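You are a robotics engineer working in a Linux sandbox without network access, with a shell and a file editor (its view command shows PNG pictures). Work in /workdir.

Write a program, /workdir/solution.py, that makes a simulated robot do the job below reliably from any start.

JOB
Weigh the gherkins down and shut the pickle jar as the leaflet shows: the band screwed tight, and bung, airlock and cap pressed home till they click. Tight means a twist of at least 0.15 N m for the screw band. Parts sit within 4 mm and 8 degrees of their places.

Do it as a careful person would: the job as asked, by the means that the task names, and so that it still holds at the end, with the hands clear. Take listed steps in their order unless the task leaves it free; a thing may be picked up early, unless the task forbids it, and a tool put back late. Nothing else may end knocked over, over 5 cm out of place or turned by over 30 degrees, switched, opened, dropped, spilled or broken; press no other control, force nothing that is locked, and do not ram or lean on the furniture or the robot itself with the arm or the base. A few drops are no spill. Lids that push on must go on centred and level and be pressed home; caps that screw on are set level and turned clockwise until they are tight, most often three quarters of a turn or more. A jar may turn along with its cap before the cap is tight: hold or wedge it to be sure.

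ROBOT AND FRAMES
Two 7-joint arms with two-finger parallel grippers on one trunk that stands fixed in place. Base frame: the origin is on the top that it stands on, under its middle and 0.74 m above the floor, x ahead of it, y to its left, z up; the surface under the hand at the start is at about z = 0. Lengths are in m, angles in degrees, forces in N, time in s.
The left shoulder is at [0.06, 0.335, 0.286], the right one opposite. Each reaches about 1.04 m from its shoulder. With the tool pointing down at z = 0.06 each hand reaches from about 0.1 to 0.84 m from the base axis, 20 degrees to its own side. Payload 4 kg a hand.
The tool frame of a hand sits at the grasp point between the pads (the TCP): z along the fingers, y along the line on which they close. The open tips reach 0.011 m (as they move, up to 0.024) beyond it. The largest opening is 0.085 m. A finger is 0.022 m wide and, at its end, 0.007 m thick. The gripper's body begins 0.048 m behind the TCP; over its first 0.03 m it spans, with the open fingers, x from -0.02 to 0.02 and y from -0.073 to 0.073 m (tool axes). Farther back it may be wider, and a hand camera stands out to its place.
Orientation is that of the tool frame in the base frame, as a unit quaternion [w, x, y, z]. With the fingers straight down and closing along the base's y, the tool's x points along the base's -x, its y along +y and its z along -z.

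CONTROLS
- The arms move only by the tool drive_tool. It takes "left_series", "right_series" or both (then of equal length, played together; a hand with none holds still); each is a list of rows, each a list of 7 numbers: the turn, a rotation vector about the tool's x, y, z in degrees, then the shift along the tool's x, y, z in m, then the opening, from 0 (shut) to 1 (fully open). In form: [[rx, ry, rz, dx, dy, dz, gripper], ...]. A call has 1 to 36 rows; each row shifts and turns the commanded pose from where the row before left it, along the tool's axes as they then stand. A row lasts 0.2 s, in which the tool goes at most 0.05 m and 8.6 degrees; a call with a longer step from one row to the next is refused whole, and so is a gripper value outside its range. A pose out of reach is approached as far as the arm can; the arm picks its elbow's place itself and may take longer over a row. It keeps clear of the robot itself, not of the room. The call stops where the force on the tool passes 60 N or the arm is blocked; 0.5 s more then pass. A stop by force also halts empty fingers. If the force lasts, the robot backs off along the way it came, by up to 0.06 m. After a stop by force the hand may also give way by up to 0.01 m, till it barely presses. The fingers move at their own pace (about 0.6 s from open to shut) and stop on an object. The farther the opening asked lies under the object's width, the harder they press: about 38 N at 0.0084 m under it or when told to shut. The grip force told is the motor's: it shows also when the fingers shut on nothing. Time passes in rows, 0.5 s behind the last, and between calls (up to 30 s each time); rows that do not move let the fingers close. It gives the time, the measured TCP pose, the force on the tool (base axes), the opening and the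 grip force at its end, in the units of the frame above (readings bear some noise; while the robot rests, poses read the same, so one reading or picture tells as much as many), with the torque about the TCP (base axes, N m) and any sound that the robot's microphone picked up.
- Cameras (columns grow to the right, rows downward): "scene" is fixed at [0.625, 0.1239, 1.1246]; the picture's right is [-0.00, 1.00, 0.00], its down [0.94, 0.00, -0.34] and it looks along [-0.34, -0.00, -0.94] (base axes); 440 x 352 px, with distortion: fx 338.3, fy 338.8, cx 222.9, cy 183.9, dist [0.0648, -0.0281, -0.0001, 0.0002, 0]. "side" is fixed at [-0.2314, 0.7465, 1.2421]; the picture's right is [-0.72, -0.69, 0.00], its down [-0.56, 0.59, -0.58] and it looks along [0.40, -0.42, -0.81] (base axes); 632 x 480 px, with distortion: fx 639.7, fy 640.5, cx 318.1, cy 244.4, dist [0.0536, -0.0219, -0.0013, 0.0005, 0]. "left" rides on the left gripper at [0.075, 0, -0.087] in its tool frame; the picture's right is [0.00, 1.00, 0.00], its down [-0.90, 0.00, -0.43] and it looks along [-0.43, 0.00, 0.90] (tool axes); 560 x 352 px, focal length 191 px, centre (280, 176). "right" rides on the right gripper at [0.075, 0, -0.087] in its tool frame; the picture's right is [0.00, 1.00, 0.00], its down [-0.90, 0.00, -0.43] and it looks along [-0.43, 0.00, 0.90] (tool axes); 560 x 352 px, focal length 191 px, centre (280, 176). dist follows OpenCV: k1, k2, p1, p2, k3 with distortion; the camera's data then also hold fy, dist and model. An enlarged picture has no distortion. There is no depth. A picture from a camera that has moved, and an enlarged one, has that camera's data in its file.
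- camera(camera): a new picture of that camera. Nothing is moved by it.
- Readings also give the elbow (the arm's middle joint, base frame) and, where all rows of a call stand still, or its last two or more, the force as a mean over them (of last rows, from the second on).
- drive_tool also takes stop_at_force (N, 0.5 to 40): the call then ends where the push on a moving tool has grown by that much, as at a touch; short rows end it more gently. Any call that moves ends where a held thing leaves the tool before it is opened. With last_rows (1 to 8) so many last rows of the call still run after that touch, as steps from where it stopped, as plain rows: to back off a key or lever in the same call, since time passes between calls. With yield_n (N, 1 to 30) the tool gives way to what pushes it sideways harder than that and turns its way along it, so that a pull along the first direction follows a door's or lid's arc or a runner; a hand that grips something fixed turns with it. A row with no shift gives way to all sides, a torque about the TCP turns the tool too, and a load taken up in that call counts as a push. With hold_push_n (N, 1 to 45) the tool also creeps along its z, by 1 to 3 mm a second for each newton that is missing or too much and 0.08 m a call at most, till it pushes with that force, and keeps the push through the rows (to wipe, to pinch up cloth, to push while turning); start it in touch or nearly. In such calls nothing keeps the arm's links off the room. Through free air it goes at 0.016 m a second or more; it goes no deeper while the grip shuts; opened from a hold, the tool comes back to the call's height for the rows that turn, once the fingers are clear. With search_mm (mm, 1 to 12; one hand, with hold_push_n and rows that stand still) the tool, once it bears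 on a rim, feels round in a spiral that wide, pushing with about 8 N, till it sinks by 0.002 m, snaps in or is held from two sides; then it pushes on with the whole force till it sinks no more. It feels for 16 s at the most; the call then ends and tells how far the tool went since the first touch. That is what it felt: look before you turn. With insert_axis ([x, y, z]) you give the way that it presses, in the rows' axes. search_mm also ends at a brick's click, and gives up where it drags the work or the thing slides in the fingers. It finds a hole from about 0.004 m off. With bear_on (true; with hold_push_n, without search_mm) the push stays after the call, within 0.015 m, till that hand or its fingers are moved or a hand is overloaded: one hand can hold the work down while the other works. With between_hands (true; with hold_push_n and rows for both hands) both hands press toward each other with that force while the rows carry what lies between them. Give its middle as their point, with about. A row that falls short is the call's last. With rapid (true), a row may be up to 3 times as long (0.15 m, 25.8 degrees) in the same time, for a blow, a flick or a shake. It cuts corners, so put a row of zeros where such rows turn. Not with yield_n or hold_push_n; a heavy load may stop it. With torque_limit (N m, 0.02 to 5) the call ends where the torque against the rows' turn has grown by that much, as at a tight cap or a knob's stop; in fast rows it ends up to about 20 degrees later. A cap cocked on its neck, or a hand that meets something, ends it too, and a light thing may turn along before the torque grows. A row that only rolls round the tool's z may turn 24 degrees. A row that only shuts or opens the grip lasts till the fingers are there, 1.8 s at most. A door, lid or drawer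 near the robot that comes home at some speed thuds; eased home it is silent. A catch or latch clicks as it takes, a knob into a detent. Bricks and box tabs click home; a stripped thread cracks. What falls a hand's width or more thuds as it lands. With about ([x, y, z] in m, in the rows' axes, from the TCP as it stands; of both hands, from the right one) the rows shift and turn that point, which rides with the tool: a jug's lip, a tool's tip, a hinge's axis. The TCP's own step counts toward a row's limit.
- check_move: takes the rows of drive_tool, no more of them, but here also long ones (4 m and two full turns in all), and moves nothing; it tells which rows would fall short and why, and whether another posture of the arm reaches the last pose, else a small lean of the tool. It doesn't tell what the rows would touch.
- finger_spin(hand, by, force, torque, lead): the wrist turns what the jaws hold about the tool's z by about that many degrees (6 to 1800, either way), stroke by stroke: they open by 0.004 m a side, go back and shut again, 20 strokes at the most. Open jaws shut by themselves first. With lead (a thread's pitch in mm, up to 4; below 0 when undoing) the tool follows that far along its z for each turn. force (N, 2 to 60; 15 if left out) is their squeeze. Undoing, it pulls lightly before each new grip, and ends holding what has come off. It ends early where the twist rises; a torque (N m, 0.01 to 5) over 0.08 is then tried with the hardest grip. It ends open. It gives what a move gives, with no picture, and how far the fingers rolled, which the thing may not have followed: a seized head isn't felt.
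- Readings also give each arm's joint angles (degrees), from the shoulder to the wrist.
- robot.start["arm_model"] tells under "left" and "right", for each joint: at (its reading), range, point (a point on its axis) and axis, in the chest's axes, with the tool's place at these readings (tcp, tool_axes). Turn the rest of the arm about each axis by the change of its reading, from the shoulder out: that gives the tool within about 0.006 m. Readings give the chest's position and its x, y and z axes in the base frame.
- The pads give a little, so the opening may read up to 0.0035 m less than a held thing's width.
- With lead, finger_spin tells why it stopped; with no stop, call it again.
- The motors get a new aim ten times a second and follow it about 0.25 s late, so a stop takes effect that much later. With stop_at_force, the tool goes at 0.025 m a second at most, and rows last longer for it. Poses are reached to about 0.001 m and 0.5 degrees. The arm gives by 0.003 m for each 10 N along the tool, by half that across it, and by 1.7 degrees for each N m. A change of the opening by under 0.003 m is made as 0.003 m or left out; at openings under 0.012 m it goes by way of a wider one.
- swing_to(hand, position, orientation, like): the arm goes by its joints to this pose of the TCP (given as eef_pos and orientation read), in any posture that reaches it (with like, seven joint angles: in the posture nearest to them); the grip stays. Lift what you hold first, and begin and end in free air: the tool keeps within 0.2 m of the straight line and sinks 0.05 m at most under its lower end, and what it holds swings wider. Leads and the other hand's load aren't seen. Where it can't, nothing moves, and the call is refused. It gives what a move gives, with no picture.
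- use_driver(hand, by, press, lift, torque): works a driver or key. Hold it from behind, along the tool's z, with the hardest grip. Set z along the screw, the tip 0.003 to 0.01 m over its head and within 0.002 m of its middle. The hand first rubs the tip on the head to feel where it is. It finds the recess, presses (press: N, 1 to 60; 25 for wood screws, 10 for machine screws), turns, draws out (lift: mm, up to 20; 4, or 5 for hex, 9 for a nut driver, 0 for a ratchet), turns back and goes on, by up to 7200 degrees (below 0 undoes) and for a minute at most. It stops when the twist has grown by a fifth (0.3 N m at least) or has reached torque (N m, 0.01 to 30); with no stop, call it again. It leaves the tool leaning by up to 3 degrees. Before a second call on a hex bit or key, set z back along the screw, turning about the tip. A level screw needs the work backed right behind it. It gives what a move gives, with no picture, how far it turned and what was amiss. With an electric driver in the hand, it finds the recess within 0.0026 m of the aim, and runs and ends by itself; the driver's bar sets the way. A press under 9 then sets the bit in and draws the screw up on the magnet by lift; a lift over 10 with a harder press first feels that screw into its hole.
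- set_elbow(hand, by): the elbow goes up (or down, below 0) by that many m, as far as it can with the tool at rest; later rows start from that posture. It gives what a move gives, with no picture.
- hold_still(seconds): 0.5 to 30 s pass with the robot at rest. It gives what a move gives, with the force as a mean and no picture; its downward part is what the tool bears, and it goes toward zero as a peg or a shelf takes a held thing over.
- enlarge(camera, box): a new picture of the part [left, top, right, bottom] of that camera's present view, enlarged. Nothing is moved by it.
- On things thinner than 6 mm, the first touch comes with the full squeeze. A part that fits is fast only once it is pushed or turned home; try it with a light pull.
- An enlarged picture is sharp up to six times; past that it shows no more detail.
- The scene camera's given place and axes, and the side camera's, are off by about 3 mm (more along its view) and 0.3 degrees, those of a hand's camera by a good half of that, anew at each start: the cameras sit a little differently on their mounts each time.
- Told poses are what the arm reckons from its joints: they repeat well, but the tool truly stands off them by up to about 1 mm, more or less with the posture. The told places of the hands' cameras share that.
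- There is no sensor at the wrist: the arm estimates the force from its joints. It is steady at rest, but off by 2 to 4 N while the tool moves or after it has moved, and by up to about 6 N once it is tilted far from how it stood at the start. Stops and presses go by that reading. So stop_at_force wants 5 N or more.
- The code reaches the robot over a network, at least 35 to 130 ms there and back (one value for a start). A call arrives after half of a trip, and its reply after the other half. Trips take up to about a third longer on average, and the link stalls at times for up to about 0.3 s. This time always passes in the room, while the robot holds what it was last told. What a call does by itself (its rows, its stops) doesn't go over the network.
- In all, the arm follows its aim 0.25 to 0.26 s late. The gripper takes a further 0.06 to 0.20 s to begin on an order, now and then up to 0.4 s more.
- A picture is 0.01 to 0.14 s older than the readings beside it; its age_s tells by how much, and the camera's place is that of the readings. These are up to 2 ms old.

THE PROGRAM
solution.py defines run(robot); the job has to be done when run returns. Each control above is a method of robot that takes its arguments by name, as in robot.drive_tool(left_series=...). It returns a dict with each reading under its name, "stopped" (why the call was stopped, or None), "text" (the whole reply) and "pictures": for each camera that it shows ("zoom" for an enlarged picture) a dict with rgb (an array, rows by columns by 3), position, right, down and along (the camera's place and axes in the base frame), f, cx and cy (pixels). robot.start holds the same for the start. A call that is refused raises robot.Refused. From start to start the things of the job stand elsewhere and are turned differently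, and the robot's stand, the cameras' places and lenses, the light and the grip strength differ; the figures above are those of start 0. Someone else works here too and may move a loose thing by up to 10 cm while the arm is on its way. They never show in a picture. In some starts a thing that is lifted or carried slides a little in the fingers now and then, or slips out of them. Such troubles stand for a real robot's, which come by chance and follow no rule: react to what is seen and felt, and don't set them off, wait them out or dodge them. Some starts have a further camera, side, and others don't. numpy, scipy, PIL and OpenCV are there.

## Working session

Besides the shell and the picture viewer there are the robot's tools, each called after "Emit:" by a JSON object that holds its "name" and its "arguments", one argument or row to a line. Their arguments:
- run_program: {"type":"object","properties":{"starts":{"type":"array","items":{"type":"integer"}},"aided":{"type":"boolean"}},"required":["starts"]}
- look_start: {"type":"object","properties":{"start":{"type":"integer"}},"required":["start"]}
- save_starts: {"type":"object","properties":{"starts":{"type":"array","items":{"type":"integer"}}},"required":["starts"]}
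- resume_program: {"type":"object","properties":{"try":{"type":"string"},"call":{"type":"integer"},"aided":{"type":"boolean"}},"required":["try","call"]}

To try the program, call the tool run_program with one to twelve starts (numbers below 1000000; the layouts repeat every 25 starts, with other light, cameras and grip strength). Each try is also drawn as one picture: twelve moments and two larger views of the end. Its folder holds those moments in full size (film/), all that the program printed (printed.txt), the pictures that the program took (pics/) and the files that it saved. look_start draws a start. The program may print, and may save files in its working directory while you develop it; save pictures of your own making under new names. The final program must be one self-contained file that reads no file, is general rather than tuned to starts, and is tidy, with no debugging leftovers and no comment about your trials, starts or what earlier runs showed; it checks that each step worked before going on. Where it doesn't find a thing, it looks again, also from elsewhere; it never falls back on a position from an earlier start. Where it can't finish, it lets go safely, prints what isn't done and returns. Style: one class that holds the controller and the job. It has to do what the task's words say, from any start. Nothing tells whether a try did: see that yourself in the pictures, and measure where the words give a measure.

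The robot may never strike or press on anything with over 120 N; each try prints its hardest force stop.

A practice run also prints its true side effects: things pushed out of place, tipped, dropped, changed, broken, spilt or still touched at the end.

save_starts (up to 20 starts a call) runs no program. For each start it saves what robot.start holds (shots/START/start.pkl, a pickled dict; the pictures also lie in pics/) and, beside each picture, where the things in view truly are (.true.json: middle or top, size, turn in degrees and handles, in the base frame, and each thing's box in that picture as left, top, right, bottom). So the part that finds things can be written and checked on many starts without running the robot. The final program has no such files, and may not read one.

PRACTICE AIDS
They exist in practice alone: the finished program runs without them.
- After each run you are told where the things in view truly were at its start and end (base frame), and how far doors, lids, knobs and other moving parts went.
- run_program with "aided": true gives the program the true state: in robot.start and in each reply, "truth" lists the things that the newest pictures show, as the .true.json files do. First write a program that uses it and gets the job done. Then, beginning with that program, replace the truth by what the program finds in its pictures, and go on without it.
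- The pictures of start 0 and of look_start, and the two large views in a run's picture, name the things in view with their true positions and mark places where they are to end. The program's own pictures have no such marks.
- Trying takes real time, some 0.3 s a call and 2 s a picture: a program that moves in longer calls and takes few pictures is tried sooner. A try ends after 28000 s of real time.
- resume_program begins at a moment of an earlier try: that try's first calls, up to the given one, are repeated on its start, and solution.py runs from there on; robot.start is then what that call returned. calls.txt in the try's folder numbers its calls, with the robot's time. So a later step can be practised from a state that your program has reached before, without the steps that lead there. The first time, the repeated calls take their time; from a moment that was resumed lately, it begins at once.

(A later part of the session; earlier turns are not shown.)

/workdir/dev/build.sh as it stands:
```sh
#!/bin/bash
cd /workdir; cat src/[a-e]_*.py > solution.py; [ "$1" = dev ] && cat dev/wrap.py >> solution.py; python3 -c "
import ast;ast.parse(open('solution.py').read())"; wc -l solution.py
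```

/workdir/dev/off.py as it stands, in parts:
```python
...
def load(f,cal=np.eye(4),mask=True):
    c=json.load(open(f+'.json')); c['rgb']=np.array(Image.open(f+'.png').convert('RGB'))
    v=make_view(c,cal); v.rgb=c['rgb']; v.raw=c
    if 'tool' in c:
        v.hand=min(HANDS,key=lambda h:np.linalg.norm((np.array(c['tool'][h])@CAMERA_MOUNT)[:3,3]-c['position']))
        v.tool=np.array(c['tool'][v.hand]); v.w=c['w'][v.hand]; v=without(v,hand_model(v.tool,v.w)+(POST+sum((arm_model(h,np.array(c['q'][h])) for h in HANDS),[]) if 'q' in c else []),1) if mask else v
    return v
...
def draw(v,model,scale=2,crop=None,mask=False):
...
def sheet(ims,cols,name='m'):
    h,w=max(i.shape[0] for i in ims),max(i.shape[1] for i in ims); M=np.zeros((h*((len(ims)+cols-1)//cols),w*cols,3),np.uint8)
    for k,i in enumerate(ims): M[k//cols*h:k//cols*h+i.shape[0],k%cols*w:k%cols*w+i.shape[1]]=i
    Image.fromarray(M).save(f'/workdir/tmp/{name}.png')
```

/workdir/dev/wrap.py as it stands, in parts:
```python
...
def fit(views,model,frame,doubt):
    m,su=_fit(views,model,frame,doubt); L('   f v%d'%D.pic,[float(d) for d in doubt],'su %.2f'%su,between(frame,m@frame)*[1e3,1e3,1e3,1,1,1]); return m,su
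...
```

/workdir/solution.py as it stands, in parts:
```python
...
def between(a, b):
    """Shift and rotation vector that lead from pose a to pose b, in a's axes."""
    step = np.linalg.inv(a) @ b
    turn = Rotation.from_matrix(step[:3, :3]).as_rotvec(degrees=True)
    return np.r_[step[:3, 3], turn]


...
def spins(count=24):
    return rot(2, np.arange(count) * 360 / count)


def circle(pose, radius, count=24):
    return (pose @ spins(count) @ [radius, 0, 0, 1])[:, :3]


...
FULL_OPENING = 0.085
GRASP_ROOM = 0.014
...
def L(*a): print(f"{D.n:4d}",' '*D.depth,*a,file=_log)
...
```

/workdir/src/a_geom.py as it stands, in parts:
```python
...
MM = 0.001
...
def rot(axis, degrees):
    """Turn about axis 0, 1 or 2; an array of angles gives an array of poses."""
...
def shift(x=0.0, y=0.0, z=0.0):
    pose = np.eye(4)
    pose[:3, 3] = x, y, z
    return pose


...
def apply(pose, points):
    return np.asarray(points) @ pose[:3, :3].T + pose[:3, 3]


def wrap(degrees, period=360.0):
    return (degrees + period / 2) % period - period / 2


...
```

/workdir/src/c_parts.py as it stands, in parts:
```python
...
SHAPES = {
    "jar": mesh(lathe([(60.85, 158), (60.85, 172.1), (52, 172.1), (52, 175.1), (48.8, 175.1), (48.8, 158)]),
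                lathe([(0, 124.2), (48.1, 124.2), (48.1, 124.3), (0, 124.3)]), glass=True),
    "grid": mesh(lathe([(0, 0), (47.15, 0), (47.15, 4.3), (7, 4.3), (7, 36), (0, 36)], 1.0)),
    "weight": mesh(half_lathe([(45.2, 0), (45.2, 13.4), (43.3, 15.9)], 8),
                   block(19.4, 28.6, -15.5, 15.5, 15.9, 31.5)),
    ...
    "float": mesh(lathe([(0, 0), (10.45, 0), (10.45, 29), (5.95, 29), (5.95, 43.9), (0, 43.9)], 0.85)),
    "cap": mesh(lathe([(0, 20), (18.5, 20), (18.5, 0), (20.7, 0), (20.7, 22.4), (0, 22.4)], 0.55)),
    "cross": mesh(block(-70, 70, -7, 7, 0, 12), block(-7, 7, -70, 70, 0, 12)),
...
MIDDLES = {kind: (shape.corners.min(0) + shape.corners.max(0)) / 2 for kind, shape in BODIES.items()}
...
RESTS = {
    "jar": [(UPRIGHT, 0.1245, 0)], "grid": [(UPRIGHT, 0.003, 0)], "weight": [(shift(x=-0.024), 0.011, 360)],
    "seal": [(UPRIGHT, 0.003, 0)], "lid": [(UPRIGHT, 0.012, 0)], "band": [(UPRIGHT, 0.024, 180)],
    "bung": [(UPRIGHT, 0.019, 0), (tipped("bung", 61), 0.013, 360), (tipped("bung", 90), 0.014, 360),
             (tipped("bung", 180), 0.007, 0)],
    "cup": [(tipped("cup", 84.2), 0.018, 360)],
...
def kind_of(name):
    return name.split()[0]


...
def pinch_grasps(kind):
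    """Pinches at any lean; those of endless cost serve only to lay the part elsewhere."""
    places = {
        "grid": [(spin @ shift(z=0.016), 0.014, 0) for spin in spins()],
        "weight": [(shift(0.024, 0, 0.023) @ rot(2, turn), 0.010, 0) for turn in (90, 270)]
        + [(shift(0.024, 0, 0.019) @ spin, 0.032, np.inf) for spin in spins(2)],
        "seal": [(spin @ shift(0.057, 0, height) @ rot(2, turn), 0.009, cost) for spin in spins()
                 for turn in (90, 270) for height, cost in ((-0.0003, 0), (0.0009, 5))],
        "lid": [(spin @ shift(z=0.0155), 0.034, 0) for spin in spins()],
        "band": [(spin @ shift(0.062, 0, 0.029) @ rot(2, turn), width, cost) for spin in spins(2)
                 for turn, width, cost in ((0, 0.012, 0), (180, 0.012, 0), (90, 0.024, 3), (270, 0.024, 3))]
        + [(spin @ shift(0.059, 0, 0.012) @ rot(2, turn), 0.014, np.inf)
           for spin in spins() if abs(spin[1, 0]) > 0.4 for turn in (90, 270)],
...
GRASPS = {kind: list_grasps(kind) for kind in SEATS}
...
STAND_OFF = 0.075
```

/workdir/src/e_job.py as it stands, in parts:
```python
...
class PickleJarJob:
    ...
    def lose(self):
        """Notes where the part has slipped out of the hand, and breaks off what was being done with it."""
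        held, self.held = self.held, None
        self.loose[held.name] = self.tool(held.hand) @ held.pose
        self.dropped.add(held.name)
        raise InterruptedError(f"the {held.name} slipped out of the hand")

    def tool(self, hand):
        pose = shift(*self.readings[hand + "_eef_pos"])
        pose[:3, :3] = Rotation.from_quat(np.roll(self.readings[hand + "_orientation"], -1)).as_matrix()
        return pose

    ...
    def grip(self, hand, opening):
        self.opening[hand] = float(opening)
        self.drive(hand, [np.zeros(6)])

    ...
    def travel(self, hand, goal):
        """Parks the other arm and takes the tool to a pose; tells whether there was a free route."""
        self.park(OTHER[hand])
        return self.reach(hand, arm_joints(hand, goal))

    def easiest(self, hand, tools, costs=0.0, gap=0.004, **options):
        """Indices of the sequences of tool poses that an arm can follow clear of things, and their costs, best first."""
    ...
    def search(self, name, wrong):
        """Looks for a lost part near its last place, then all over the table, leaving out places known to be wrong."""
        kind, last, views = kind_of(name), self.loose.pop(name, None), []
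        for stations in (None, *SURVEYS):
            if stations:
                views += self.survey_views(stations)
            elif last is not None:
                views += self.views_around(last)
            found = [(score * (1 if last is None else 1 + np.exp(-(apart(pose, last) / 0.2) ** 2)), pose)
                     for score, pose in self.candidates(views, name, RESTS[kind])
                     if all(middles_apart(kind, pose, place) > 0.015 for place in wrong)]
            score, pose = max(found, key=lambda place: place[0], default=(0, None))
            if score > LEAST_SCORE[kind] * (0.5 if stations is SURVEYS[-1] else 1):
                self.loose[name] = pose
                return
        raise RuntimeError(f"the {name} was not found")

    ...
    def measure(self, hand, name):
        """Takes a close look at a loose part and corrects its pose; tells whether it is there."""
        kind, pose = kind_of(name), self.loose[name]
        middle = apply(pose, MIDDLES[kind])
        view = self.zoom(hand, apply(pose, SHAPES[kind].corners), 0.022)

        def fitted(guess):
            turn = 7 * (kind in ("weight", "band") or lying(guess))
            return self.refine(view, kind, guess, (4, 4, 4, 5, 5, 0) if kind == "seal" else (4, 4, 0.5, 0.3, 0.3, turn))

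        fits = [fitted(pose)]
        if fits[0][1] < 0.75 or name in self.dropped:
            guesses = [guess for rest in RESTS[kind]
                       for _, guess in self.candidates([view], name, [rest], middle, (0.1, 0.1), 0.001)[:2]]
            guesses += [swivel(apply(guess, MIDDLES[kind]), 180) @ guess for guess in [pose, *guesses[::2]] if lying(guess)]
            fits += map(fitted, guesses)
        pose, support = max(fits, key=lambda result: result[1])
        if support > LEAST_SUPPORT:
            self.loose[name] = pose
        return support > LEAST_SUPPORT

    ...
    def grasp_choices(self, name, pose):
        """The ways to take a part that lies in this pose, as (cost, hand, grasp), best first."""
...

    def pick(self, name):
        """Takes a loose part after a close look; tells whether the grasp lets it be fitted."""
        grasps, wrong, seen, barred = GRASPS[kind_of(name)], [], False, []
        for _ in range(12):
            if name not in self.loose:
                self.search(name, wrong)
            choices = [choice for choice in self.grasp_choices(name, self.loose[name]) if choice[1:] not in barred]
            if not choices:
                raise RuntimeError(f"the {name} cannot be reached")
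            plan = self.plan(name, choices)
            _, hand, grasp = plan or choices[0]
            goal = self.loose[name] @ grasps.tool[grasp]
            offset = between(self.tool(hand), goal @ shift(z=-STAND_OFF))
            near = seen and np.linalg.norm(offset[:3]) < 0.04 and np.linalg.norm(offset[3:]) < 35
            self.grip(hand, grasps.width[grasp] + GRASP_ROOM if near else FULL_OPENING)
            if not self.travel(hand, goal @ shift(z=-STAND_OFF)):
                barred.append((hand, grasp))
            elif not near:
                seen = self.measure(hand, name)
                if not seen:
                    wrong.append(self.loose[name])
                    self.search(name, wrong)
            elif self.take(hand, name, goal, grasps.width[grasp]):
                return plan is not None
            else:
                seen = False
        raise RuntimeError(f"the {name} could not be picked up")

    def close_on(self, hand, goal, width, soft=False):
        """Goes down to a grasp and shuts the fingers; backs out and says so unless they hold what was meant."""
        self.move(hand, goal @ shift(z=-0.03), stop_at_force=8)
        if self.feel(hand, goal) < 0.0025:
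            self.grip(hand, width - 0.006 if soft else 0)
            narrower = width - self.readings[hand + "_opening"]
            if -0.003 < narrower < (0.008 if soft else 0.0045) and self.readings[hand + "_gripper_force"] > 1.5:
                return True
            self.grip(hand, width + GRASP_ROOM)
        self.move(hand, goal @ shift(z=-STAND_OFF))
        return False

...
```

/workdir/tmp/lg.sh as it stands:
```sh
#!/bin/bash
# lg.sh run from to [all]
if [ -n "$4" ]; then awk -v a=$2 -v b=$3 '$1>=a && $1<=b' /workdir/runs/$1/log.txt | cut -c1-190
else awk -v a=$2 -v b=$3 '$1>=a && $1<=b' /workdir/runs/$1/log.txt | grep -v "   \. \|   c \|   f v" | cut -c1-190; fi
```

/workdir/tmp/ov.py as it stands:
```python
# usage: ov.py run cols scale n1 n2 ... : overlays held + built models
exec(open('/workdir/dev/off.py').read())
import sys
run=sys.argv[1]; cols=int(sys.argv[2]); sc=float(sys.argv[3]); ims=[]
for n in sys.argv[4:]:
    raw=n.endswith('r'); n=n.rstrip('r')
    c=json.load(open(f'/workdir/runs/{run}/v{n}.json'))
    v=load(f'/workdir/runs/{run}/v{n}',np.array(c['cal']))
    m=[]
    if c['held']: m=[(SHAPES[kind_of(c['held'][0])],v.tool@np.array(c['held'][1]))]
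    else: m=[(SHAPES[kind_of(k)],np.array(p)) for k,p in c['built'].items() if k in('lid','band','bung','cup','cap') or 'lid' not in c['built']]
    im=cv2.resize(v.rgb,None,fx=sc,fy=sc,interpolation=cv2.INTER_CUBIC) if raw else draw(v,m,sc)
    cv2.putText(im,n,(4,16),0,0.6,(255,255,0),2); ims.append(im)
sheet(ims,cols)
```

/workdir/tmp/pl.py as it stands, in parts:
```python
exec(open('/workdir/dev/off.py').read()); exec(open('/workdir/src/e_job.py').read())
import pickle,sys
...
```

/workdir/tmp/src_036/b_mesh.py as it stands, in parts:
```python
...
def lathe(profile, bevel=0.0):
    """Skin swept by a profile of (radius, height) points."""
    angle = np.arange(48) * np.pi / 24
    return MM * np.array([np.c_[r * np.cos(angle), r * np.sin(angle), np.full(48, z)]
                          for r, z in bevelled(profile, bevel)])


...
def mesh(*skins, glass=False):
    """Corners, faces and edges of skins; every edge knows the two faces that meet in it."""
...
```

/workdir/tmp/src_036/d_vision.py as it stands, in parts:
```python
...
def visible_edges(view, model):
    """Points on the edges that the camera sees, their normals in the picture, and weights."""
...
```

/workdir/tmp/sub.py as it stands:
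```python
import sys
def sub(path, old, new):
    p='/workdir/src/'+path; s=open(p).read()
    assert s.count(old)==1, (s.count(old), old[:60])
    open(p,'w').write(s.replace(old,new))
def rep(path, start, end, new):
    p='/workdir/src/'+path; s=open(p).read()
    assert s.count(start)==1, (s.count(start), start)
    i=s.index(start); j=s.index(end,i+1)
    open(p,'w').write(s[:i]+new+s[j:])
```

```bash
cd /workdir; tmp/lg.sh 041_start0 0 900 | grep -v "= plan\|= feel\|close_on.*True\|recover\|{ search\|{ pick\|= sight" | cut -c1-140; tmp/lg.sh 041_start0 9 13 a
```

```text
   0  { fit_part bung
   5    = measure right bung -> True (485.6,158.5,0.1 y-0 t0.1)T(485,158,11 f0 y-22 t0)
  13    = measure_hold -> None bung(485.8,159.1,29.8 y-0 t0.2)T(486,159,41 f30 y-23 t0)
  15    DROP bung (557.9,186.8,133.1 y45 t179.9)
  21    = search bung -> None (530.0,178.0,0.0 y0 t0.0)
  25    = measure left bung -> True (530.2,177.4,-0.6 y-0 t0.0)T(530,178,11 f0 y-17 t0)
  33    = measure_hold -> None bung(528.2,179.1,27.7 y0 t0.9)T(530,179,41 f30 y-18 t0)
  35    DROP bung (468.6,152.7,101.4 y-15 t179.8)
  41    = search bung -> None (506.0,168.0,0.0 y0 t0.0)
  45    = measure left bung -> True (506.6,169.7,-0.6 y-0 t0.0)T(507,170,11 f0 y-21 t0)
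  53    = measure_hold -> None bung(505.7,170.7,28.0 y-0 t0.3)T(506,171,40 f29 y-22 t0)
  55    DROP bung (615.7,216.4,140.9 y-15 t179.7)
  60    = search bung -> None (568.0,192.0,0.0 y0 t0.0)
  64    = measure left bung -> True (566.1,193.3,-0.6 y-0 t0.0)T(566,193,11 f0 y-31 t0)
  72    = measure_hold -> None bung(565.8,194.8,29.6 y0 t0.4)T(566,195,41 f30 y-37 t0)
  72   = pick bung -> True 
  72   { lower bung
  79    = measure_hold -> None bung(340.0,100.4,218.0 y15 t0.1)T(340,100,229 f218 y-22 t0)
  83   = lower bung -> True 
  86   { press left bung 0
 108      >> drive_tool ['heard: snap']
 110   = press left bung -> True 
 110  = fit_part bung -> None 
 110  { fit_part cup
 115    = measure left cup -> True (420.4,473.6,14.9 y158 t84.2)T(392,485,18 f-12 y-101 t84)
 123    = measure_hold -> None cup(420.4,475.2,45.5 y163 t84.4)T(391,487,49 f19 y-102 t86)
 125    DROP cup (374.6,404.3,126.4 y-22 t160.9)
 130    = search cup -> None (424.5,439.7,15.1 y-40 t84.2)
 134    = measure left cup -> True (425.6,439.0,14.8 y-31 t84.2)T(452,424,18 f-8 y-121 t84)
 142    = measure_hold -> None cup(426.7,437.9,43.4 y-31 t84.1)T(452,423,48 f21 y-122 t86)
 144    DROP cup (420.8,319.2,122.8 y142 t149.5)
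 149    = search cup -> None (296.2,514.7,15.1 y170 t84.2)
 153    = measure left cup -> True (304.7,525.8,14.8 y178 t84.1)T(274,527,18 f-14 y82 t84)
 161    = measure_hold -> None cup(304.0,526.1,44.9 y175 t84.5)T(273,527,48 f17 y83 t85)
 161   = pick cup -> True 
 161   { lower cup
 168    = measure_hold -> None cup(339.8,99.8,228.2 y30 t0.6)T(340,100,258 f227 y-106 t1)
 172   = lower cup -> True 
 175   { press left cup 1
 182      >> drive_tool ['heard: snap']
 184   = press left cup -> True 
 184  = fit_part cup -> None 
 184  { fit_part float
 189    = measure left float -> True (194.3,180.0,-0.1 y-0 t0.1)T(194,180,22 f0 y2 t0)
 197    = measure_hold -> None float(195.1,180.9,29.8 y0 t0.2)T(195,180,52 f30 y2 t0)
 199    DROP float (131.1,214.5,149.3 y-90 t170.4)
 204    = search float -> None (170.0,196.0,0.0 y0 t0.0)
 208    = measure left float -> True (170.8,193.6,-0.2 y-0 t0.1)T(171,193,22 f0 y5 t0)
 216    = measure_hold -> None float(170.4,194.6,28.8 y0 t0.2)T(170,194,51 f29 y6 t0)
 218    DROP float (91.5,235.1,140.8 y-75 t165.2)
 223    = search float -> None (134.0,216.0,0.0 y0 t0.0)
 227    = measure left float -> True (133.7,213.5,-0.1 y-0 t0.1)T(134,213,22 f0 y1 t0)
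 235    = measure_hold -> None float(133.7,214.5,30.4 y0 t0.1)T(134,214,52 f30 y0 t0)
 237    DROP float (256.0,144.4,157.9 y-61 t156.1)
 243    = search float -> None (180.0,186.0,0.0 y0 t0.0)
 247    = measure left float -> True (175.8,190.1,-0.2 y-0 t0.1)T(176,190,22 f0 y-6 t0)
 255    = measure_hold -> None float(176.0,190.1,29.4 y-1 t0.5)T(176,190,52 f30 y-6 t1)
 257    DROP float (85.7,238.6,167.4 y-75 t165.2)
 262    = search float -> None (140.0,212.0,0.0 y0 t0.0)
 266    = measure left float -> True (141.0,209.7,-0.2 y-0 t0.1)T(141,209,22 f0 y-1 t0)
 274    = measure_hold -> None float(141.3,210.3,29.3 y0 t0.1)T(142,209,52 f30 y-1 t0)
 274   = pick float -> True 
 274   { lower float
 288    = measure_hold -> None float(344.8,83.4,273.1 y90 t0.2)T(346,84,296 f274 y88 t0)
 293   = lower float -> True 
 300   = inspect left float -> (344.1,83.7,212.2 y90 t0.7) T(345,85,235 f213 y87 t1)
 300   = sits float -> True 
 300  = fit_part float -> None 
 300  { fit_part cap
 306    = measure left cap -> True (184.2,85.5,-0.6 y0 t0.1)T(184,85,12 f0 y-88 t0)
 314    = measure_hold -> None cap(184.2,86.4,28.4 y-0 t0.1)T(184,85,41 f30 y-88 t0)
 316    DROP cap (102.6,84.5,114.4 y-75 t169.9)
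 321    = search cap -> None (148.0,86.0,0.0 y0 t0.0)
 325    = measure left cap -> True (147.1,86.0,-0.6 y0 t0.1)T(147,86,12 f0 y-85 t0)
 333    = measure_hold -> None cap(147.2,86.7,28.4 y0 t0.3)T(147,86,41 f30 y-86 t0)
 335    DROP cap (84.9,85.7,93.6 y-75 t164.9)
 340    = search cap -> None (88.0,86.0,0.0 y0 t0.0)
 345    = measure left cap -> True (87.0,86.0,-0.7 y-0 t0.1)T(87,86,12 f0 y-86 t0)
 353    = measure_hold -> None cap(85.9,86.4,29.0 y-0 t0.2)T(87,86,42 f30 y-86 t0)
 355    DROP cap (174.4,84.9,116.1 y-15 t169.9)
 360    = search cap -> None (82.0,144.0,0.0 y0 t0.0)
 364    = measure left cap -> True (82.2,144.3,-0.3 y0 t0.1)T(82,144,12 f0 y163 t180)
 372    = measure_hold -> None cap(82.0,145.0,29.9 y0 t0.2)T(82,144,42 f30 y163 t180)
 374    DROP cap (208.3,114.9,111.9 y-75 t164.8)
 379    = search cap -> None (112.0,120.0,0.0 y0 t0.0)
 383    = measure left cap -> True (111.8,121.5,-0.3 y0 t0.1)T(112,121,12 f0 y159 t180)
 391    = measure_hold -> None cap(112.4,122.0,29.7 y0 t0.3)T(113,121,42 f30 y159 t180)
 391   = pick cap -> True 
 391   { lower cap
 399    = measure_hold -> None cap(343.3,84.3,272.8 y30 t0.3)T(344,83,285 f273 y-171 t180)
 409    = measure_hold -> None cap(340.6,87.5,273.5 y30 t0.2)T(344,84,289 f277 y-178 t178)
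 417    = measure_hold -> None cap(343.9,84.4,272.8 y30 t0.1)T(347,81,289 f276 y-178 t178)
 427    = measure_hold -> None cap(344.1,84.2,272.5 y30 t0.0)T(347,81,289 f276 y-178 t178)
 435    = measure_hold -> None cap(345.3,84.2,273.0 y30 t0.1)T(348,81,289 f276 y-178 t178)
 445    = measure_hold -> None cap(344.8,85.6,272.6 y30 t0.2)T(348,82,289 f276 y-179 t178)
 453    = measure_hold -> None cap(343.2,85.4,272.6 y30 t0.2)T(347,82,289 f276 y-178 t178)
 460    = measure_hold -> None cap(342.6,85.4,272.4 y30 t0.3)T(346,82,289 f276 y-178 t177)
 468    = measure_hold -> None cap(343.6,83.4,273.0 y30 t0.2)T(347,80,289 f276 y-178 t178)
 475    = measure_hold -> None cap(342.9,83.8,272.3 y30 t0.1)T(346,80,288 f276 y-178 t178)
 475   = lower cap -> False 
 475   { put_aside
 479    = measure_hold -> None cap(509.1,35.9,55.2 y-0 t0.4)T(509,35,66 f54 y151 t178)
 483   = put_aside -> None 
 487    = measure left cap -> True (509.3,38.4,0.0 y-0 t0.0)T(509,38,12 f0 y151 t180)
 495    = measure_hold -> None cap(508.8,37.9,29.3 y-0 t0.2)T(510,38,41 f30 y151 t180)
 495   = pick cap -> True 
 495   { lower cap
 504    = measure_hold -> None cap(344.1,84.0,272.4 y-15 t0.2)T(345,84,285 f273 y137 t180)
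 512      >> drive_tool ['the left tool went since the first touch: [0.0023, -0.001, -0.0003]']
 516    = measure_hold -> None cap(342.0,85.6,273.1 y-15 t2.5)T(344,83,291 f277 y138 t175)
 524    = measure_hold -> None cap(345.6,83.0,278.8 y-15 t2.4)T(347,82,290 f276 y138 t172)
 534    = measure_hold -> None cap(341.4,85.9,272.1 y-15 t5.7)T(342,85,284 f270 y138 t174)
 542    = measure_hold -> None cap(344.7,84.1,272.9 y-15 t0.1)T(345,84,285 f273 y138 t180)
 549    = measure_hold -> None cap(343.7,84.9,272.6 y-15 t0.3)T(344,84,285 f273 y138 t180)
 557    = measure_hold -> None cap(344.3,85.2,272.9 y-15 t0.1)T(345,85,285 f273 y138 t180)
 567    = measure_hold -> None cap(342.9,86.3,271.9 y-15 t0.2)T(343,86,284 f272 y138 t180)
 575    = measure_hold -> None cap(343.8,83.2,272.8 y-15 t0.1)T(344,83,285 f273 y138 t180)
 585    = measure_hold -> None cap(343.4,83.8,273.1 y-15 t0.2)T(344,83,285 f274 y138 t180)
 585   = lower cap -> False 
 585   { put_aside
 589    = measure_hold -> None cap(526.8,189.8,49.9 y-120 t0.2)T(526,190,62 f50 y34 t180)
 593   = put_aside -> None 
 597    = measure left cap -> True (524.8,188.0,0.4 y-120 t0.1)T(526,190,62 f50 y34 t180)
 601    = measure left cap -> True (524.4,188.0,0.2 y-120 t0.1)T(526,190,62 f50 y34 t180)
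 609    = measure_hold -> None cap(523.5,188.2,29.9 y-120 t0.2)T(524,188,42 f30 y33 t180)
 609   = pick cap -> True 
 609   { lower cap
 618    = measure_hold -> None cap(343.5,84.4,272.9 y-150 t0.1)T(344,84,285 f273 y3 t180)
 628    = measure_hold -> None cap(343.3,85.0,272.7 y-150 t0.6)T(344,84,285 f273 y3 t180)
 636    = measure_hold -> None cap(344.2,84.5,272.8 y-150 t0.1)T(345,84,285 f273 y3 t180)
 646    = measure_hold -> None cap(342.7,84.8,272.6 y-150 t0.5)T(343,84,285 f273 y2 t180)
 654    = measure_hold -> None cap(345.3,84.3,272.6 y-150 t0.2)T(346,84,285 f273 y2 t180)
 661    = measure_hold -> None cap(344.9,84.7,272.2 y-150 t0.1)T(345,84,284 f273 y2 t180)
 669    = measure_hold -> None cap(343.2,85.0,272.9 y-150 t0.2)T(344,84,285 f273 y2 t180)
 679    = measure_hold -> None cap(342.4,85.5,272.1 y-150 t0.6)T(343,85,284 f272 y2 t180)
 687    = measure_hold -> None cap(343.2,83.2,272.8 y-150 t0.2)T(344,83,285 f273 y2 t180)
 697    = measure_hold -> None cap(343.2,83.7,272.8 y-150 t0.4)T(344,83,285 f273 y2 t180)
 697   = lower cap -> False 
 697   { put_aside
 701    = measure_hold -> None cap(526.0,189.2,50.2 y-120 t0.1)T(527,189,62 f50 y32 t180)
 705   = put_aside -> None 
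 709    = measure left cap -> True (526.6,188.2,0.0 y-0 t0.0)T(527,189,12 f0 y32 t180)
 717    = measure_hold -> None cap(526.1,188.8,29.2 y-0 t0.2)T(527,189,41 f30 y32 t180)
 717   = pick cap -> True 
 717   { lower cap
 726    = measure_hold -> None cap(343.7,84.3,272.8 y-30 t0.2)T(344,84,285 f273 y2 t180)
 736    = measure_hold -> None cap(343.9,85.0,272.5 y-30 t0.7)T(344,84,284 f273 y2 t179)
 744    = measure_hold -> None cap(343.9,83.7,273.0 y-30 t0.1)T(344,83,285 f273 y2 t180)
 754    = measure_hold -> None cap(343.1,85.1,272.1 y-30 t0.0)T(344,85,284 f272 y2 t180)
 762    = measure_hold -> None cap(345.0,84.1,272.8 y-30 t0.0)T(346,84,285 f273 y2 t180)
 770    = measure_hold -> None cap(344.3,85.0,272.4 y-30 t0.2)T(345,84,284 f273 y2 t180)
 778    = measure_hold -> None cap(343.3,85.1,272.7 y-30 t0.1)T(344,85,285 f273 y1 t180)
 788    = measure_hold -> None cap(342.0,86.4,273.0 y-30 t0.3)T(343,86,285 f273 y2 t180)
 796    = measure_hold -> None cap(343.6,83.9,272.9 y-30 t0.1)T(344,83,285 f273 y1 t180)
 806    = measure_hold -> None cap(342.5,84.0,272.7 y-30 t0.3)T(343,83,285 f273 y1 t180)
 806   = lower cap -> False 
 806   { put_aside
 810    = measure_hold -> None cap(526.0,189.6,50.7 y-120 t0.3)T(525,189,63 f51 y-89 t180)
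 814   = put_aside -> None 
 815  END ['grid', 'weight 1', 'weight 2', 'seal', 'lid', 'band', 'bung', 'cup', 'float'] t 1782.9 cpu 157.01512362399998
   9         . drive r (485.7,157.7,36.7 y45 t180.0) F [ 1.2 -0.9 -0.2] w42.5/0  Mz0.22
   9     = feel right -> 0.001095 
  10        . drive r (485.8,158.1,37.3 y45 t180.0) F [ 0.  -1.2  0.1] w21.6/5  Mz0.10
  10    = close_on right -> True 
  11       . drive r (485.9,158.5,67.8 y45 t180.0) F [ 0.  -0.8 -2. ] w21.6/5  Mz0.12
  13        f v13 [1.0, 0.4, 0.4, 0.4, 0.6, 0.7] su 0.63 [ 0.4 -0.5 -0.2  0.  -0.1 -0.1]
  13        f v13 [5.0, 0.4, 5.0, 0.6, 8.0, 1.0] su 0.68 [ 1.  -0.5 -1.1  0.1  0.6 -0. ]
  13    = measure_hold -> None bung(485.8,159.1,29.8 y-0 t0.2)T(486,159,41 f30 y-23 t0)
```

```bash
cd /workdir; tmp/lg.sh 041_start0 274 288 a | cut -c1-170; tmp/lg.sh 041_start0 360 364 a | cut -c1-150; python3 tmp/ov.py 041_start0 3 0.9 306r 345r 364r 383r 391r 314r
```

```text
 274        f v274 [1.0, 0.4, 0.4, 0.4, 0.6, 0.7] su 0.93 [-0.1 -0.3  0.1 -0.1  0.1  0. ]
 274        f v274 [5.0, 0.4, 5.0, 0.6, 8.0, 1.0] su 0.98 [-0.5 -0.3  0.8 -0.1  0.6  0. ]
 274    = measure_hold -> None float(141.3,210.3,29.3 y0 t0.1)T(142,209,52 f30 y-1 t0)
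 274   = pick float -> True 
 274   { lower float
 275       . swing l (145.0,211.9,228.0 y-60 t155.5) F [-1.1 -0.1 -0.9] w11.7/38  [-56   4  -1 125   1  76   2]
 276       . swing l (300.7,141.3,300.8 y30 t155.3) F [-0.7  1.6 -0.2] w11.7/38  [-22  11   3 101 -19  86 -44]
 278        f v278 [3.0, 3.0, 0.5, 0.0, 0.0, 3.0] su 0.21 [-0.9 -0.5  0.1  0.   0.   3.7]
 278    = sight -> False (340.0,99.7,0.0 y2 t0.0)T(344,84,88 f0 y-75 t0)
 282       . swing l (278.7,253.6,330.8 y30 t155.2) F [-0.7  1.3 -1.2] w11.7/38  [ -3   4   2 103 -13  94 -30]
 284        f v284 [3.0, 3.0, 0.5, 0.0, 0.0, 3.0] su 0.67 [0.3 0.7 0.1 0.  0.  2.1]
 284    = sight -> True (344.0,83.9,0.0 y8 t0.0)T(344,84,88 f0 y-75 t0)
 285       . swing l (253.2,216.5,381.2 y30 t155.2) F [-0.2  2.1 -0.6] w11.7/37  [ -7   0  -2  98 -15 101 -39]
 286       . swing l (348.3,85.2,331.6 y30 t155.1) F [-1.3  2.1  0.8] w11.7/38  [-23  19  -2  85 -19  92 -53]
 288        f v288 [1.0, 0.4, 0.4, 0.4, 0.6, 0.7] su 0.91 [ 0.2  0.6  0.  -0.2  0.1  0.3]
 288        f v288 [5.0, 0.4, 5.0, 0.6, 8.0, 1.0] su 0.90 [ 0.1  0.5  0.  -0.2  0.1  0.4]
 288    = measure_hold -> None float(344.8,83.4,273.1 y90 t0.2)T(346,84,296 f274 y88 t0)
 360        c cap [(0.57, [82.0, 144.0]), (0.48, [82.0, 144.0])]
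 360    = search cap -> None (82.0,144.0,0.0 y0 t0.0)
 360   = recover cap -> False 
 360   { pick cap
 360    = plan cap -> (12.18,left,244) 
 361       . drive l (162.6,103.5,248.0 y-60 t179.7) F [ 0.1  1.  -0.5] w84.7/0  Mz-0.15
 362       . swing l (87.5,124.5,103.4 y-75 t165.1) F [-0.3 -0.8  2.1] w84.7/0  [-78  20  -2 133  -1  42  -5]
 364        f v364 [4.0, 4.0, 0.5, 0.3, 0.3, 0.0] su 0.96 [ 0.2  0.3 -0.3  0.1  0.   0. ]
 364        c cap [(0.53, [82.0, 147.0]), (0.28, [84.0, 128.0])]
 364        c cap [(0.2, [94.0, 117.0]), (0.15, [83.0, 141.0])]
 364        c cap [(0.53, [82.0, 147.0]), (0.28, [84.0, 128.0])]
 364        f v364 [4.0, 4.0, 0.5, 0.3, 0.3, 0.0] su 0.96 [ 0.2 -2.7 -0.3  0.1  0.   0. ]
 364        f v364 [4.0, 4.0, 0.5, 0.3, 0.3, 0.0] su 0.95 [-1.8 16.2 -0.2  0.1  0.   0. ]
 364        f v364 [4.0, 4.0, 0.5, 0.3, 0.3, 7.0] su 0.27 [-2.4  7.5 -0.1 -0.   0.   1.8]
 364        f v364 [4.0, 4.0, 0.5, 0.3, 0.3, 7.0] su 0.33 [ 0.  -0.5 -0.1 -0.  -0.   2. ]
 364        f v364 [4.0, 4.0, 0.5, 0.3, 0.3, 0.0] su 0.73 [ 0.2 -2.7 -0.3 -0.  -0.   0. ]
 364        f v364 [4.0, 4.0, 0.5, 0.3, 0.3, 0.0] su 0.31 [ 1.7  2.8 -0.1 -0.   0.   0. ]
 364        f v364 [4.0, 4.0, 0.5, 0.3, 0.3, 7.0] su 0.40 [-3.2  8.7  0.1 -0.  -0.  -2.4]
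 364    = measure left cap -> True (82.2,144.3,-0.3 y0 t0.1)T(82,144,12 f0 y163 t180)
 364    = plan cap -> (12.08,left,244) 
```

View /workdir/tmp/m.png

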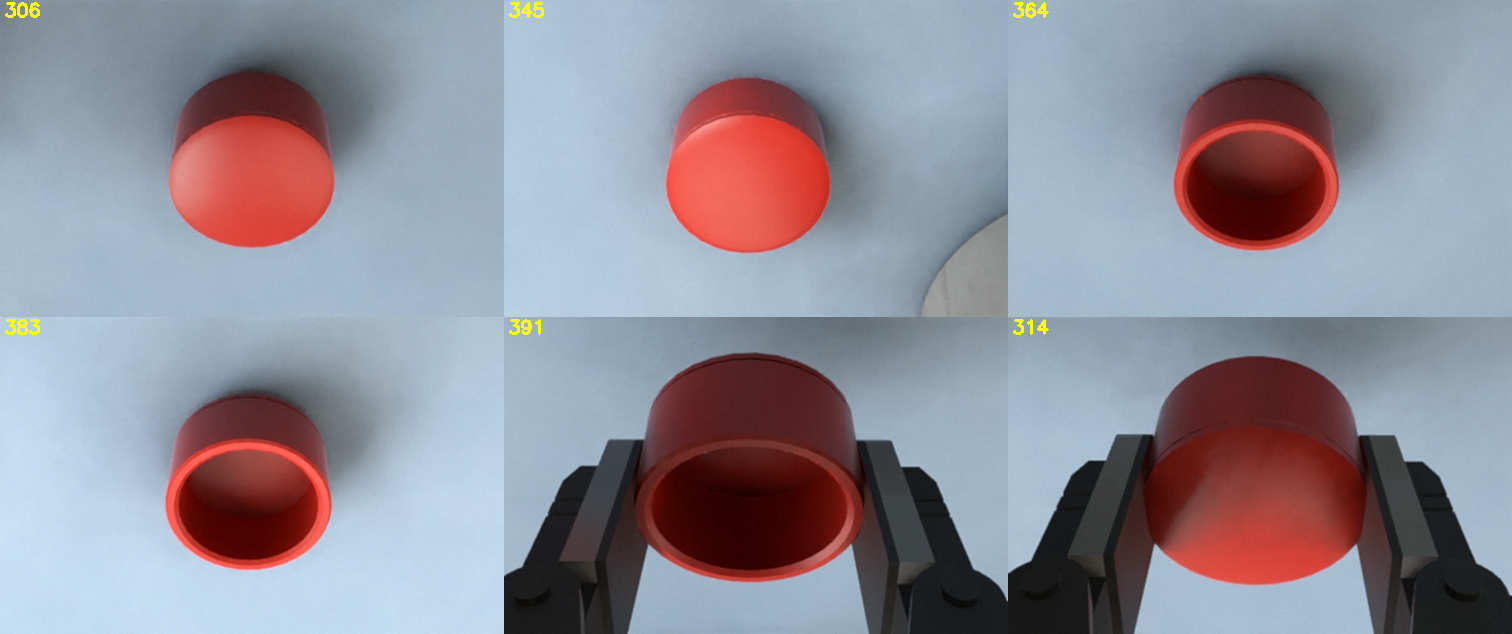

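```bash
cd /workdir; python3 - <<'E'
exec(open('/workdir/dev/off.py').read())
for n in (222,223,227,235,242,243,247):
    f=f'runs/041_start0/v{n}.json'
    if os.path.exists(f): print(n,[(t['centre'],t['yaw']) for t in json.load(open(f))['truth'] if 'band' in t['name']])
ims=[]
for n,xy in ((306,(184.2,85.5)),(345,(87,86)),(364,(82.2,144.3)),(383,(111.8,121.5))):
    c=json.load(open(f'runs/041_start0/v{n}.json')); v=load(f'runs/041_start0/v{n}',np.array(c['cal'])); out=[]
    for r in (17.8,18.2,18.5):
      S=mesh(lathe([(0, 20), (r, 20), (r, 0), (20.7, 0), (20.7, 22.4), (0, 22.4)], 0.55))
      for rest in (0,2):
        P=shift(xy[0]*MM,xy[1]*MM)@RESTS['cap'][rest][0]; m,su=fit([v],[(S,P)],shift(*apply(P,MIDDLES['cap'])),(4,4,.5,.3,.3,0)); w=visible_edges(v,[(S,m@P)])[2].sum(); out.append((r,rest,round(su,2),round(w)))
    print(n,*[str(tuple(map(float,o))) for o in out]); ims.append(draw(v,[(S,m@P)],2,(520,460)))
sheet(ims[1:],3)
E
```

```text
222 [([0.34, 0.1, 0.181], 47.0)]
223 [([0.34, 0.1, 0.181], 47.0)]
227 [([0.34, 0.1, 0.181], 47.0)]
235 [([0.34, 0.1, 0.181], 47.0)]
242 [([0.344, 0.084, 0.181], 63.0)]
243 [([0.344, 0.084, 0.181], 63.0)]
247 [([0.344, 0.084, 0.181], 63.0)]
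306 (17.8, 0.0, 0.87, 194.0) (17.8, 2.0, 0.58, 311.0) (18.2, 0.0, 0.87, 194.0) (18.2, 2.0, 0.59, 315.0) (18.5, 0.0, 0.86, 194.0) (18.5, 2.0, 0.58, 311.0)
345 (17.8, 0.0, 0.88, 191.0) (17.8, 2.0, 0.6, 311.0) (18.2, 0.0, 0.89, 191.0) (18.2, 2.0, 0.67, 316.0) (18.5, 0.0, 0.89, 191.0) (18.5, 2.0, 0.67, 316.0)
364 (17.8, 0.0, 0.96, 194.0) (17.8, 2.0, 0.88, 310.0) (18.2, 0.0, 0.96, 193.0) (18.2, 2.0, 0.86, 310.0) (18.5, 0.0, 0.96, 193.0) (18.5, 2.0, 0.74, 307.0)
383 (17.8, 0.0, 0.96, 193.0) (17.8, 2.0, 0.88, 310.0) (18.2, 0.0, 0.96, 194.0) (18.2, 2.0, 0.87, 313.0) (18.5, 0.0, 0.96, 194.0) (18.5, 2.0, 0.75, 308.0)
```

View /workdir/tmp/m.png

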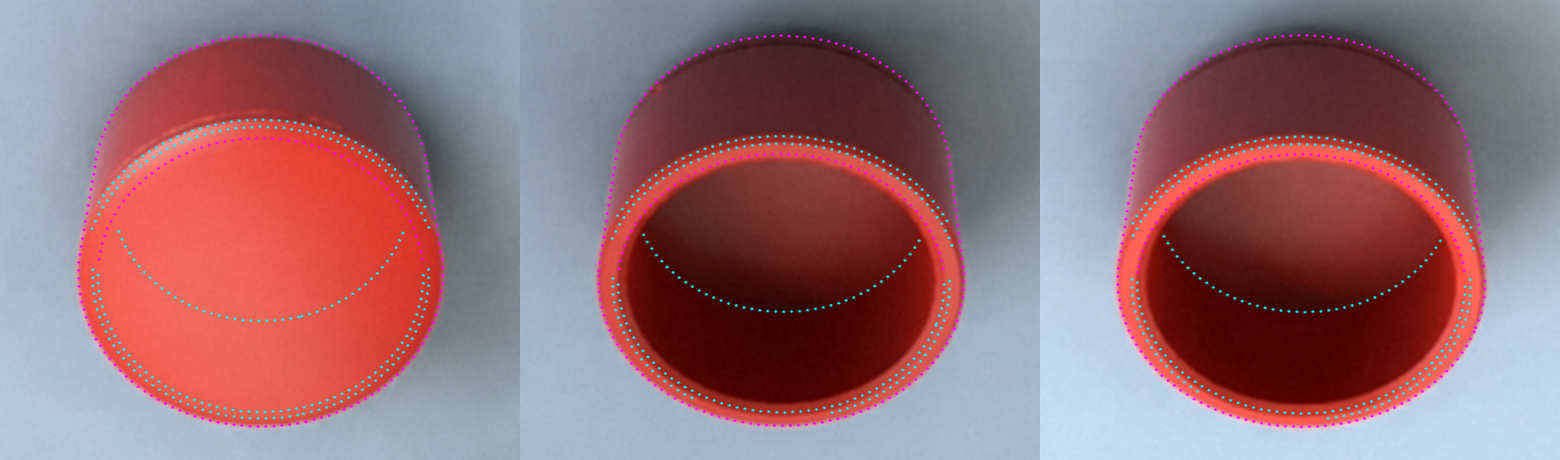

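```bash
cd /workdir; python3 - <<'E'
exec(open('/workdir/tmp/sub.py').read())
sub('c_parts.py','(0, 20), (18.5, 20), (18.5, 0),','(0, 20), (17.8, 20), (17.8, 0),')
sub('e_job.py','''        pose, support = max(fits, key=lambda result: result[1])
''','''        pose, support = max(fits, key=lambda found: found[1] ** 2 * visible_edges(view, [(SHAPES[kind], found[0])])[2].sum())
''')
E
cat > tmp/wt.py <<'E'
exec(open('/workdir/dev/off.py').read())
import sys,re
for r in sys.argv[1:]:
    fs=sorted(glob.glob(f'/workdir/runs/{r}/v*.json'),key=lambda f:int(re.findall(r'v(\d+)',f)[-1])); last=None; print('==',r)
    for f in fs:
        c=json.load(open(f)); T=c['truth'] or []
        jar=[t for t in T if 'pickle jar' in t['name']]; g=[t for t in T if 'grid' in t['name'] and t['centre'][2]>.1]
        if not jar or not g or 'lid' in c['built']: continue
        J=np.linalg.inv(shift(*jar[0]['centre'][:2])@rot(2,jar[0]['yaw']))
        s=' '.join('%s(%.0f,%.0f,%.0f y%.0f)'%(t['name'][-4:],*(apply(J,t['centre'])*1e3),wrap(t['yaw']-jar[0]['yaw'],180)*('weight' in t['name'])) for t in g+[t for t in T if 'weight' in t['name'] and .1<t['centre'][2]<.16])
        if s!=last: print(os.path.basename(f)[:-5],s)
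        last=s
E
python3 tmp/wt.py 036_start{0,3,4,5,7,8,9,10}
```

```text
== 036_start0
v62 grid(116,26,234 y0)
v65 grid(0,0,218 y0)
v79 grid(0,0,144 y0)
v110 grid(1,0,144 y0) ight(-27,2,146 y1)
v144 grid(-2,0,144 y0) ight(28,1,146 y1) ight(-30,1,146 y0)
== 036_start3
v60 grid(32,-111,238 y0)
v63 grid(1,0,218 y0)
v75 grid(0,0,144 y0)
v109 grid(2,0,144 y0) ight(-27,1,146 y0)
v140 grid(-2,0,144 y0) ight(-30,0,146 y-1) ight(27,2,146 y2)
== 036_start4
v60 grid(32,-111,239 y0)
v63 grid(1,0,217 y0)
v77 grid(1,0,144 y0)
v111 grid(-2,0,144 y0) ight(28,0,146 y0)
v145 grid(2,0,144 y0) ight(-26,1,146 y1) ight(30,0,146 y1)
== 036_start5
v42 grid(114,25,233 y-0)
v45 grid(0,0,218 y-0)
v56 grid(0,1,144 y-0)
v85 grid(0,1,144 y-0) ight(-27,1,146 y0)
v117 grid(-2,1,144 y-0) ight(28,2,146 y1) ight(-29,1,146 y0)
== 036_start7
v61 grid(104,56,233 y-0)
v64 grid(0,1,218 y-0)
v78 grid(0,1,144 y-0)
v112 grid(0,1,144 y-0) ight(-28,1,146 y-1)
v193 grid(-3,1,144 y-0) ight(28,0,146 y-2) ight(-30,1,146 y-1)
== 036_start8
v61 grid(-92,64,244 y-0)
v64 grid(1,0,218 y-0)
v78 grid(1,1,144 y-0)
v109 grid(-1,1,144 y-0) ight(27,1,146 y-1)
v157 grid(2,1,144 y-0) ight(-27,2,146 y0) ight(30,1,146 y-1)
== 036_start9
v60 grid(34,-110,241 y0)
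v63 grid(1,0,218 y0)
v77 grid(1,0,144 y0)
v111 grid(2,0,144 y0) ight(-26,1,146 y-1)
v143 grid(-2,0,144 y0) ight(29,0,146 y-2) ight(-30,1,146 y-2)
== 036_start10
v41 grid(-25,-118,233 y-0)
v44 grid(0,-1,217 y-0)
v58 grid(0,0,144 y-0)
v112 grid(3,0,144 y-0) ight(-28,1,146 y1)
v145 grid(-1,0,144 y-0) ight(-30,1,146 y0) ight(26,0,146 y0)
```

```bash
cd /workdir; tmp/lg.sh 036_start10 98 109 a | grep -v " f v" | cut -c1-150;  tmp/lg.sh 036_start9 128 140 a | grep -v " f v" | cut -c1-150; ls runs/036_start9/v1[0-4]*.png | tr '\n' ' '
```

```text
  98    = measure_hold -> None weight 1(289.7,-47.6,200.0 y91 t0.3)T(290,-21,216 f200 y90 t0) T(419,385,16 f0 y99 t0)
  99       . drive l (290.5,-24.6,233.6 y1 t179.5) F [ 1.2 -1.3  0.2] w9.9  Mz-0.01
 100       . drive l (290.8,-24.3,227.1 y0 t179.4) F [ 1.5 -0.1  0.3] w9.9  Mz-0.06
 101       . drive l (290.0,-25.2,228.1 y1 t180.0) F [ 1.  -0.5  0.7] w9.9  Mz0.04
 102       . drive l (290.3,-24.2,226.5 y0 t179.3) F [-0.5 -1.2 -0.4] w9.9  Mz0.14
 103       . drive l (290.8,-24.5,227.4 y1 t180.0) F [ 1.8 -0.3 -0.1] w9.9  Mz-0.04
 104        . drive l (290.7,-24.5,176.5 y0 t179.6) F [-0.1 -0.3  2.5] w9.9 STOP Mz-0.13
 105        . drive l (290.7,-24.5,176.6 y1 t179.7) F [0.3 0.2 3.3] w9.9 STOP Mz-0.08
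 105    = feel left -> 0.00349 (290.9,-48.1,129.5 y91 t0.1)
 105   = lower weight 1 -> True 
 106      . drive l (290.7,-24.5,176.5 y1 t179.8) F [0.4 0.  3.2] w9.9  Mz-0.08
 107      . drive l (290.7,-24.5,176.5 y1 t179.8) F [ 0.8 -0.2  2.7] w13.6  Mz-0.05
 108      . drive l (290.2,-24.9,226.9 y1 t179.6) F [ 1.1 -0.7 -2. ] w13.6  Mz-0.02
 109       . drive l (290.1,-24.9,226.5 y1 t179.8) F [ 1.1 -0.7 -2. ] w85.3  Mz-0.01
 128       . swing r (525.2,38.7,248.0 y89 t179.7) F [-2.3  0.5 -1.4] w9.9  [ 38  42   0  55   0  83 -51]
 130    = measure_hold -> None weight 2(501.9,38.6,200.1 y-1 t0.3)T(528,39,217 f201 y-1 t0) T(474,41,146 f130 y179 t0)
 131       . drive r (524.9,37.9,234.7 y88 t179.5) F [-0.4  0.8 -1.8] w9.9  Mz0.10
 132       . drive r (524.4,38.5,228.8 y88 t179.5) F [-0.6  0.3 -2.7] w9.9  Mz0.18
 133       . drive r (524.6,39.5,228.7 y88 t179.8) F [-0.1  1.7 -2.8] w9.9  Mz0.18
 134       . drive r (524.8,37.8,227.9 y88 t179.7) F [ 0.4  1.6 -1.8] w9.9  Mz0.20
 135       . drive r (524.8,38.7,228.7 y88 t179.5) F [-1.2  0.1 -2.3] w9.9  Mz0.07
 136        . drive r (525.3,38.7,177.8 y88 t179.8) F [-1.1 -0.5  2. ] w9.9  Mz0.22
 136    = feel right -> 0.003394 (502.6,38.8,129.3 y-2 t0.3)
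 136   = lower weight 2 -> True 
 137      . drive r (525.3,38.7,177.8 y88 t179.8) F [-0.6  0.1 -0.9] w9.9  Mz0.21
 138      . drive r (525.3,38.7,177.8 y88 t179.8) F [-0.4  0.  -0.9] w13.4  Mz0.15
 139      . drive r (525.5,38.9,225.8 y88 t179.8) F [-0.8  1.8 -2.5] w13.4  Mz0.12
 140       . drive r (525.4,38.8,225.7 y88 t179.8) F [-0.9  1.7 -2.3] w85.1  Mz0.13
runs/036_start9/v10.png runs/036_start9/v11.png runs/036_start9/v111.png runs/036_start9/v116.png runs/036_start9/v124.png runs/036_start9/v127.png runs/036_start9/v130.png runs/036_start9/v14.png runs/036_start9/v143.png runs/036_start9/v148.png 
```

```bash
cd /workdir; python3 - <<'E'
exec(open('/workdir/tmp/sub.py').read())
sub('c_parts.py','[(shift(0.024, 0, 0.023) @ rot(2, turn), 0.010, 0)','[(shift(0.024, 0, 0.0258) @ rot(2, turn), 0.010, 0)')
rep('e_job.py','    def pick(self, name):','    def close_on(','''    def pick(self, name):
        """Takes a loose part after a close look; tells whether the grasp lets it be fitted."""
        grasps, wrong, barred, seen, misses = GRASPS[kind_of(name)], [], [], False, 0
        for _ in range(24):
            if name not in self.loose:
                self.search(name, wrong)
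            choices = [choice for choice in self.grasp_choices(name, self.loose[name]) if choice[1:] not in barred]
            if not choices or misses == 4:
                wrong.append(self.loose[name])
                self.search(name, wrong)
                barred, seen, misses = [], False, 0
                continue
            plan = self.plan(name, choices)
            _, hand, grasp = plan or choices[0]
            goal = self.loose[name] @ grasps.tool[grasp]
            offset = between(self.tool(hand), goal @ shift(z=-STAND_OFF))
            near = seen and np.linalg.norm(offset[:3]) < 0.04 and np.linalg.norm(offset[3:]) < 35
            self.grip(hand, grasps.width[grasp] + GRASP_ROOM if near else FULL_OPENING)
            if not self.travel(hand, goal @ shift(z=-STAND_OFF)):
                barred.append((hand, grasp))
            elif not near:
                seen = self.measure(hand, name)
                misses = misses if seen else 4
            elif self.take(hand, name, goal, grasps.width[grasp]):
                return plan is not None
            else:
                barred.append((hand, grasp))
                seen, misses = False, misses + 1
        raise RuntimeError(f"the {name} could not be picked up")

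''')
sub('e_job.py','''                self.loose[name] = pose
                return
        raise RuntimeError(f"the {name} was not found")''','''                self.loose[name] = pose
                return
        raise RuntimeError(f"the {name} was not found within reach")''')
E
cat > tmp/tumble.py <<'E'
import random as _r
DROPS={'bung':1,'float':1,'cap':1}
_take=J.take
def take(s,hand,name,goal,width):
    if not _take(s,hand,name,goal,width): return False
    if DROPS.get(name,0)>0:
        DROPS[name]-=1; rng=_r.Random(int(goal[0,3]*1e6))
        ang=rng.choice((60,75,90,105)) if name!='float' else 50
        spots=circle(shift(*s.built['jar'][:2,3],0.075),0.2,12); spots=spots[spots[:,0]>0.2]
        tools=np.array([shift(*p)@sp@rot(1,a)@np.linalg.inv(s.held.pose) for p in spots for sp in spins(12) for a in (ang,-ang)])
        order,_=s.easiest(hand,tools[:,None],gap=0.008,opening=0.07)
        if not len(order):
            tools=shift(z=0.04)@tools; order,_=s.easiest(hand,tools[:,None],gap=0.008,opening=0.07)
        for i in order[:4]:
            if s.travel(hand,tools[i]):
                L('DROP',name,P(s.tool(hand)@s.held.pose)); s.grip(hand,width+0.015); s.lose()
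        L('NO DROP')
    return True
J.take=take
E
dev/build.sh dev; cat tmp/tumble.py >> solution.py
```

```text
1687 solution.py
```

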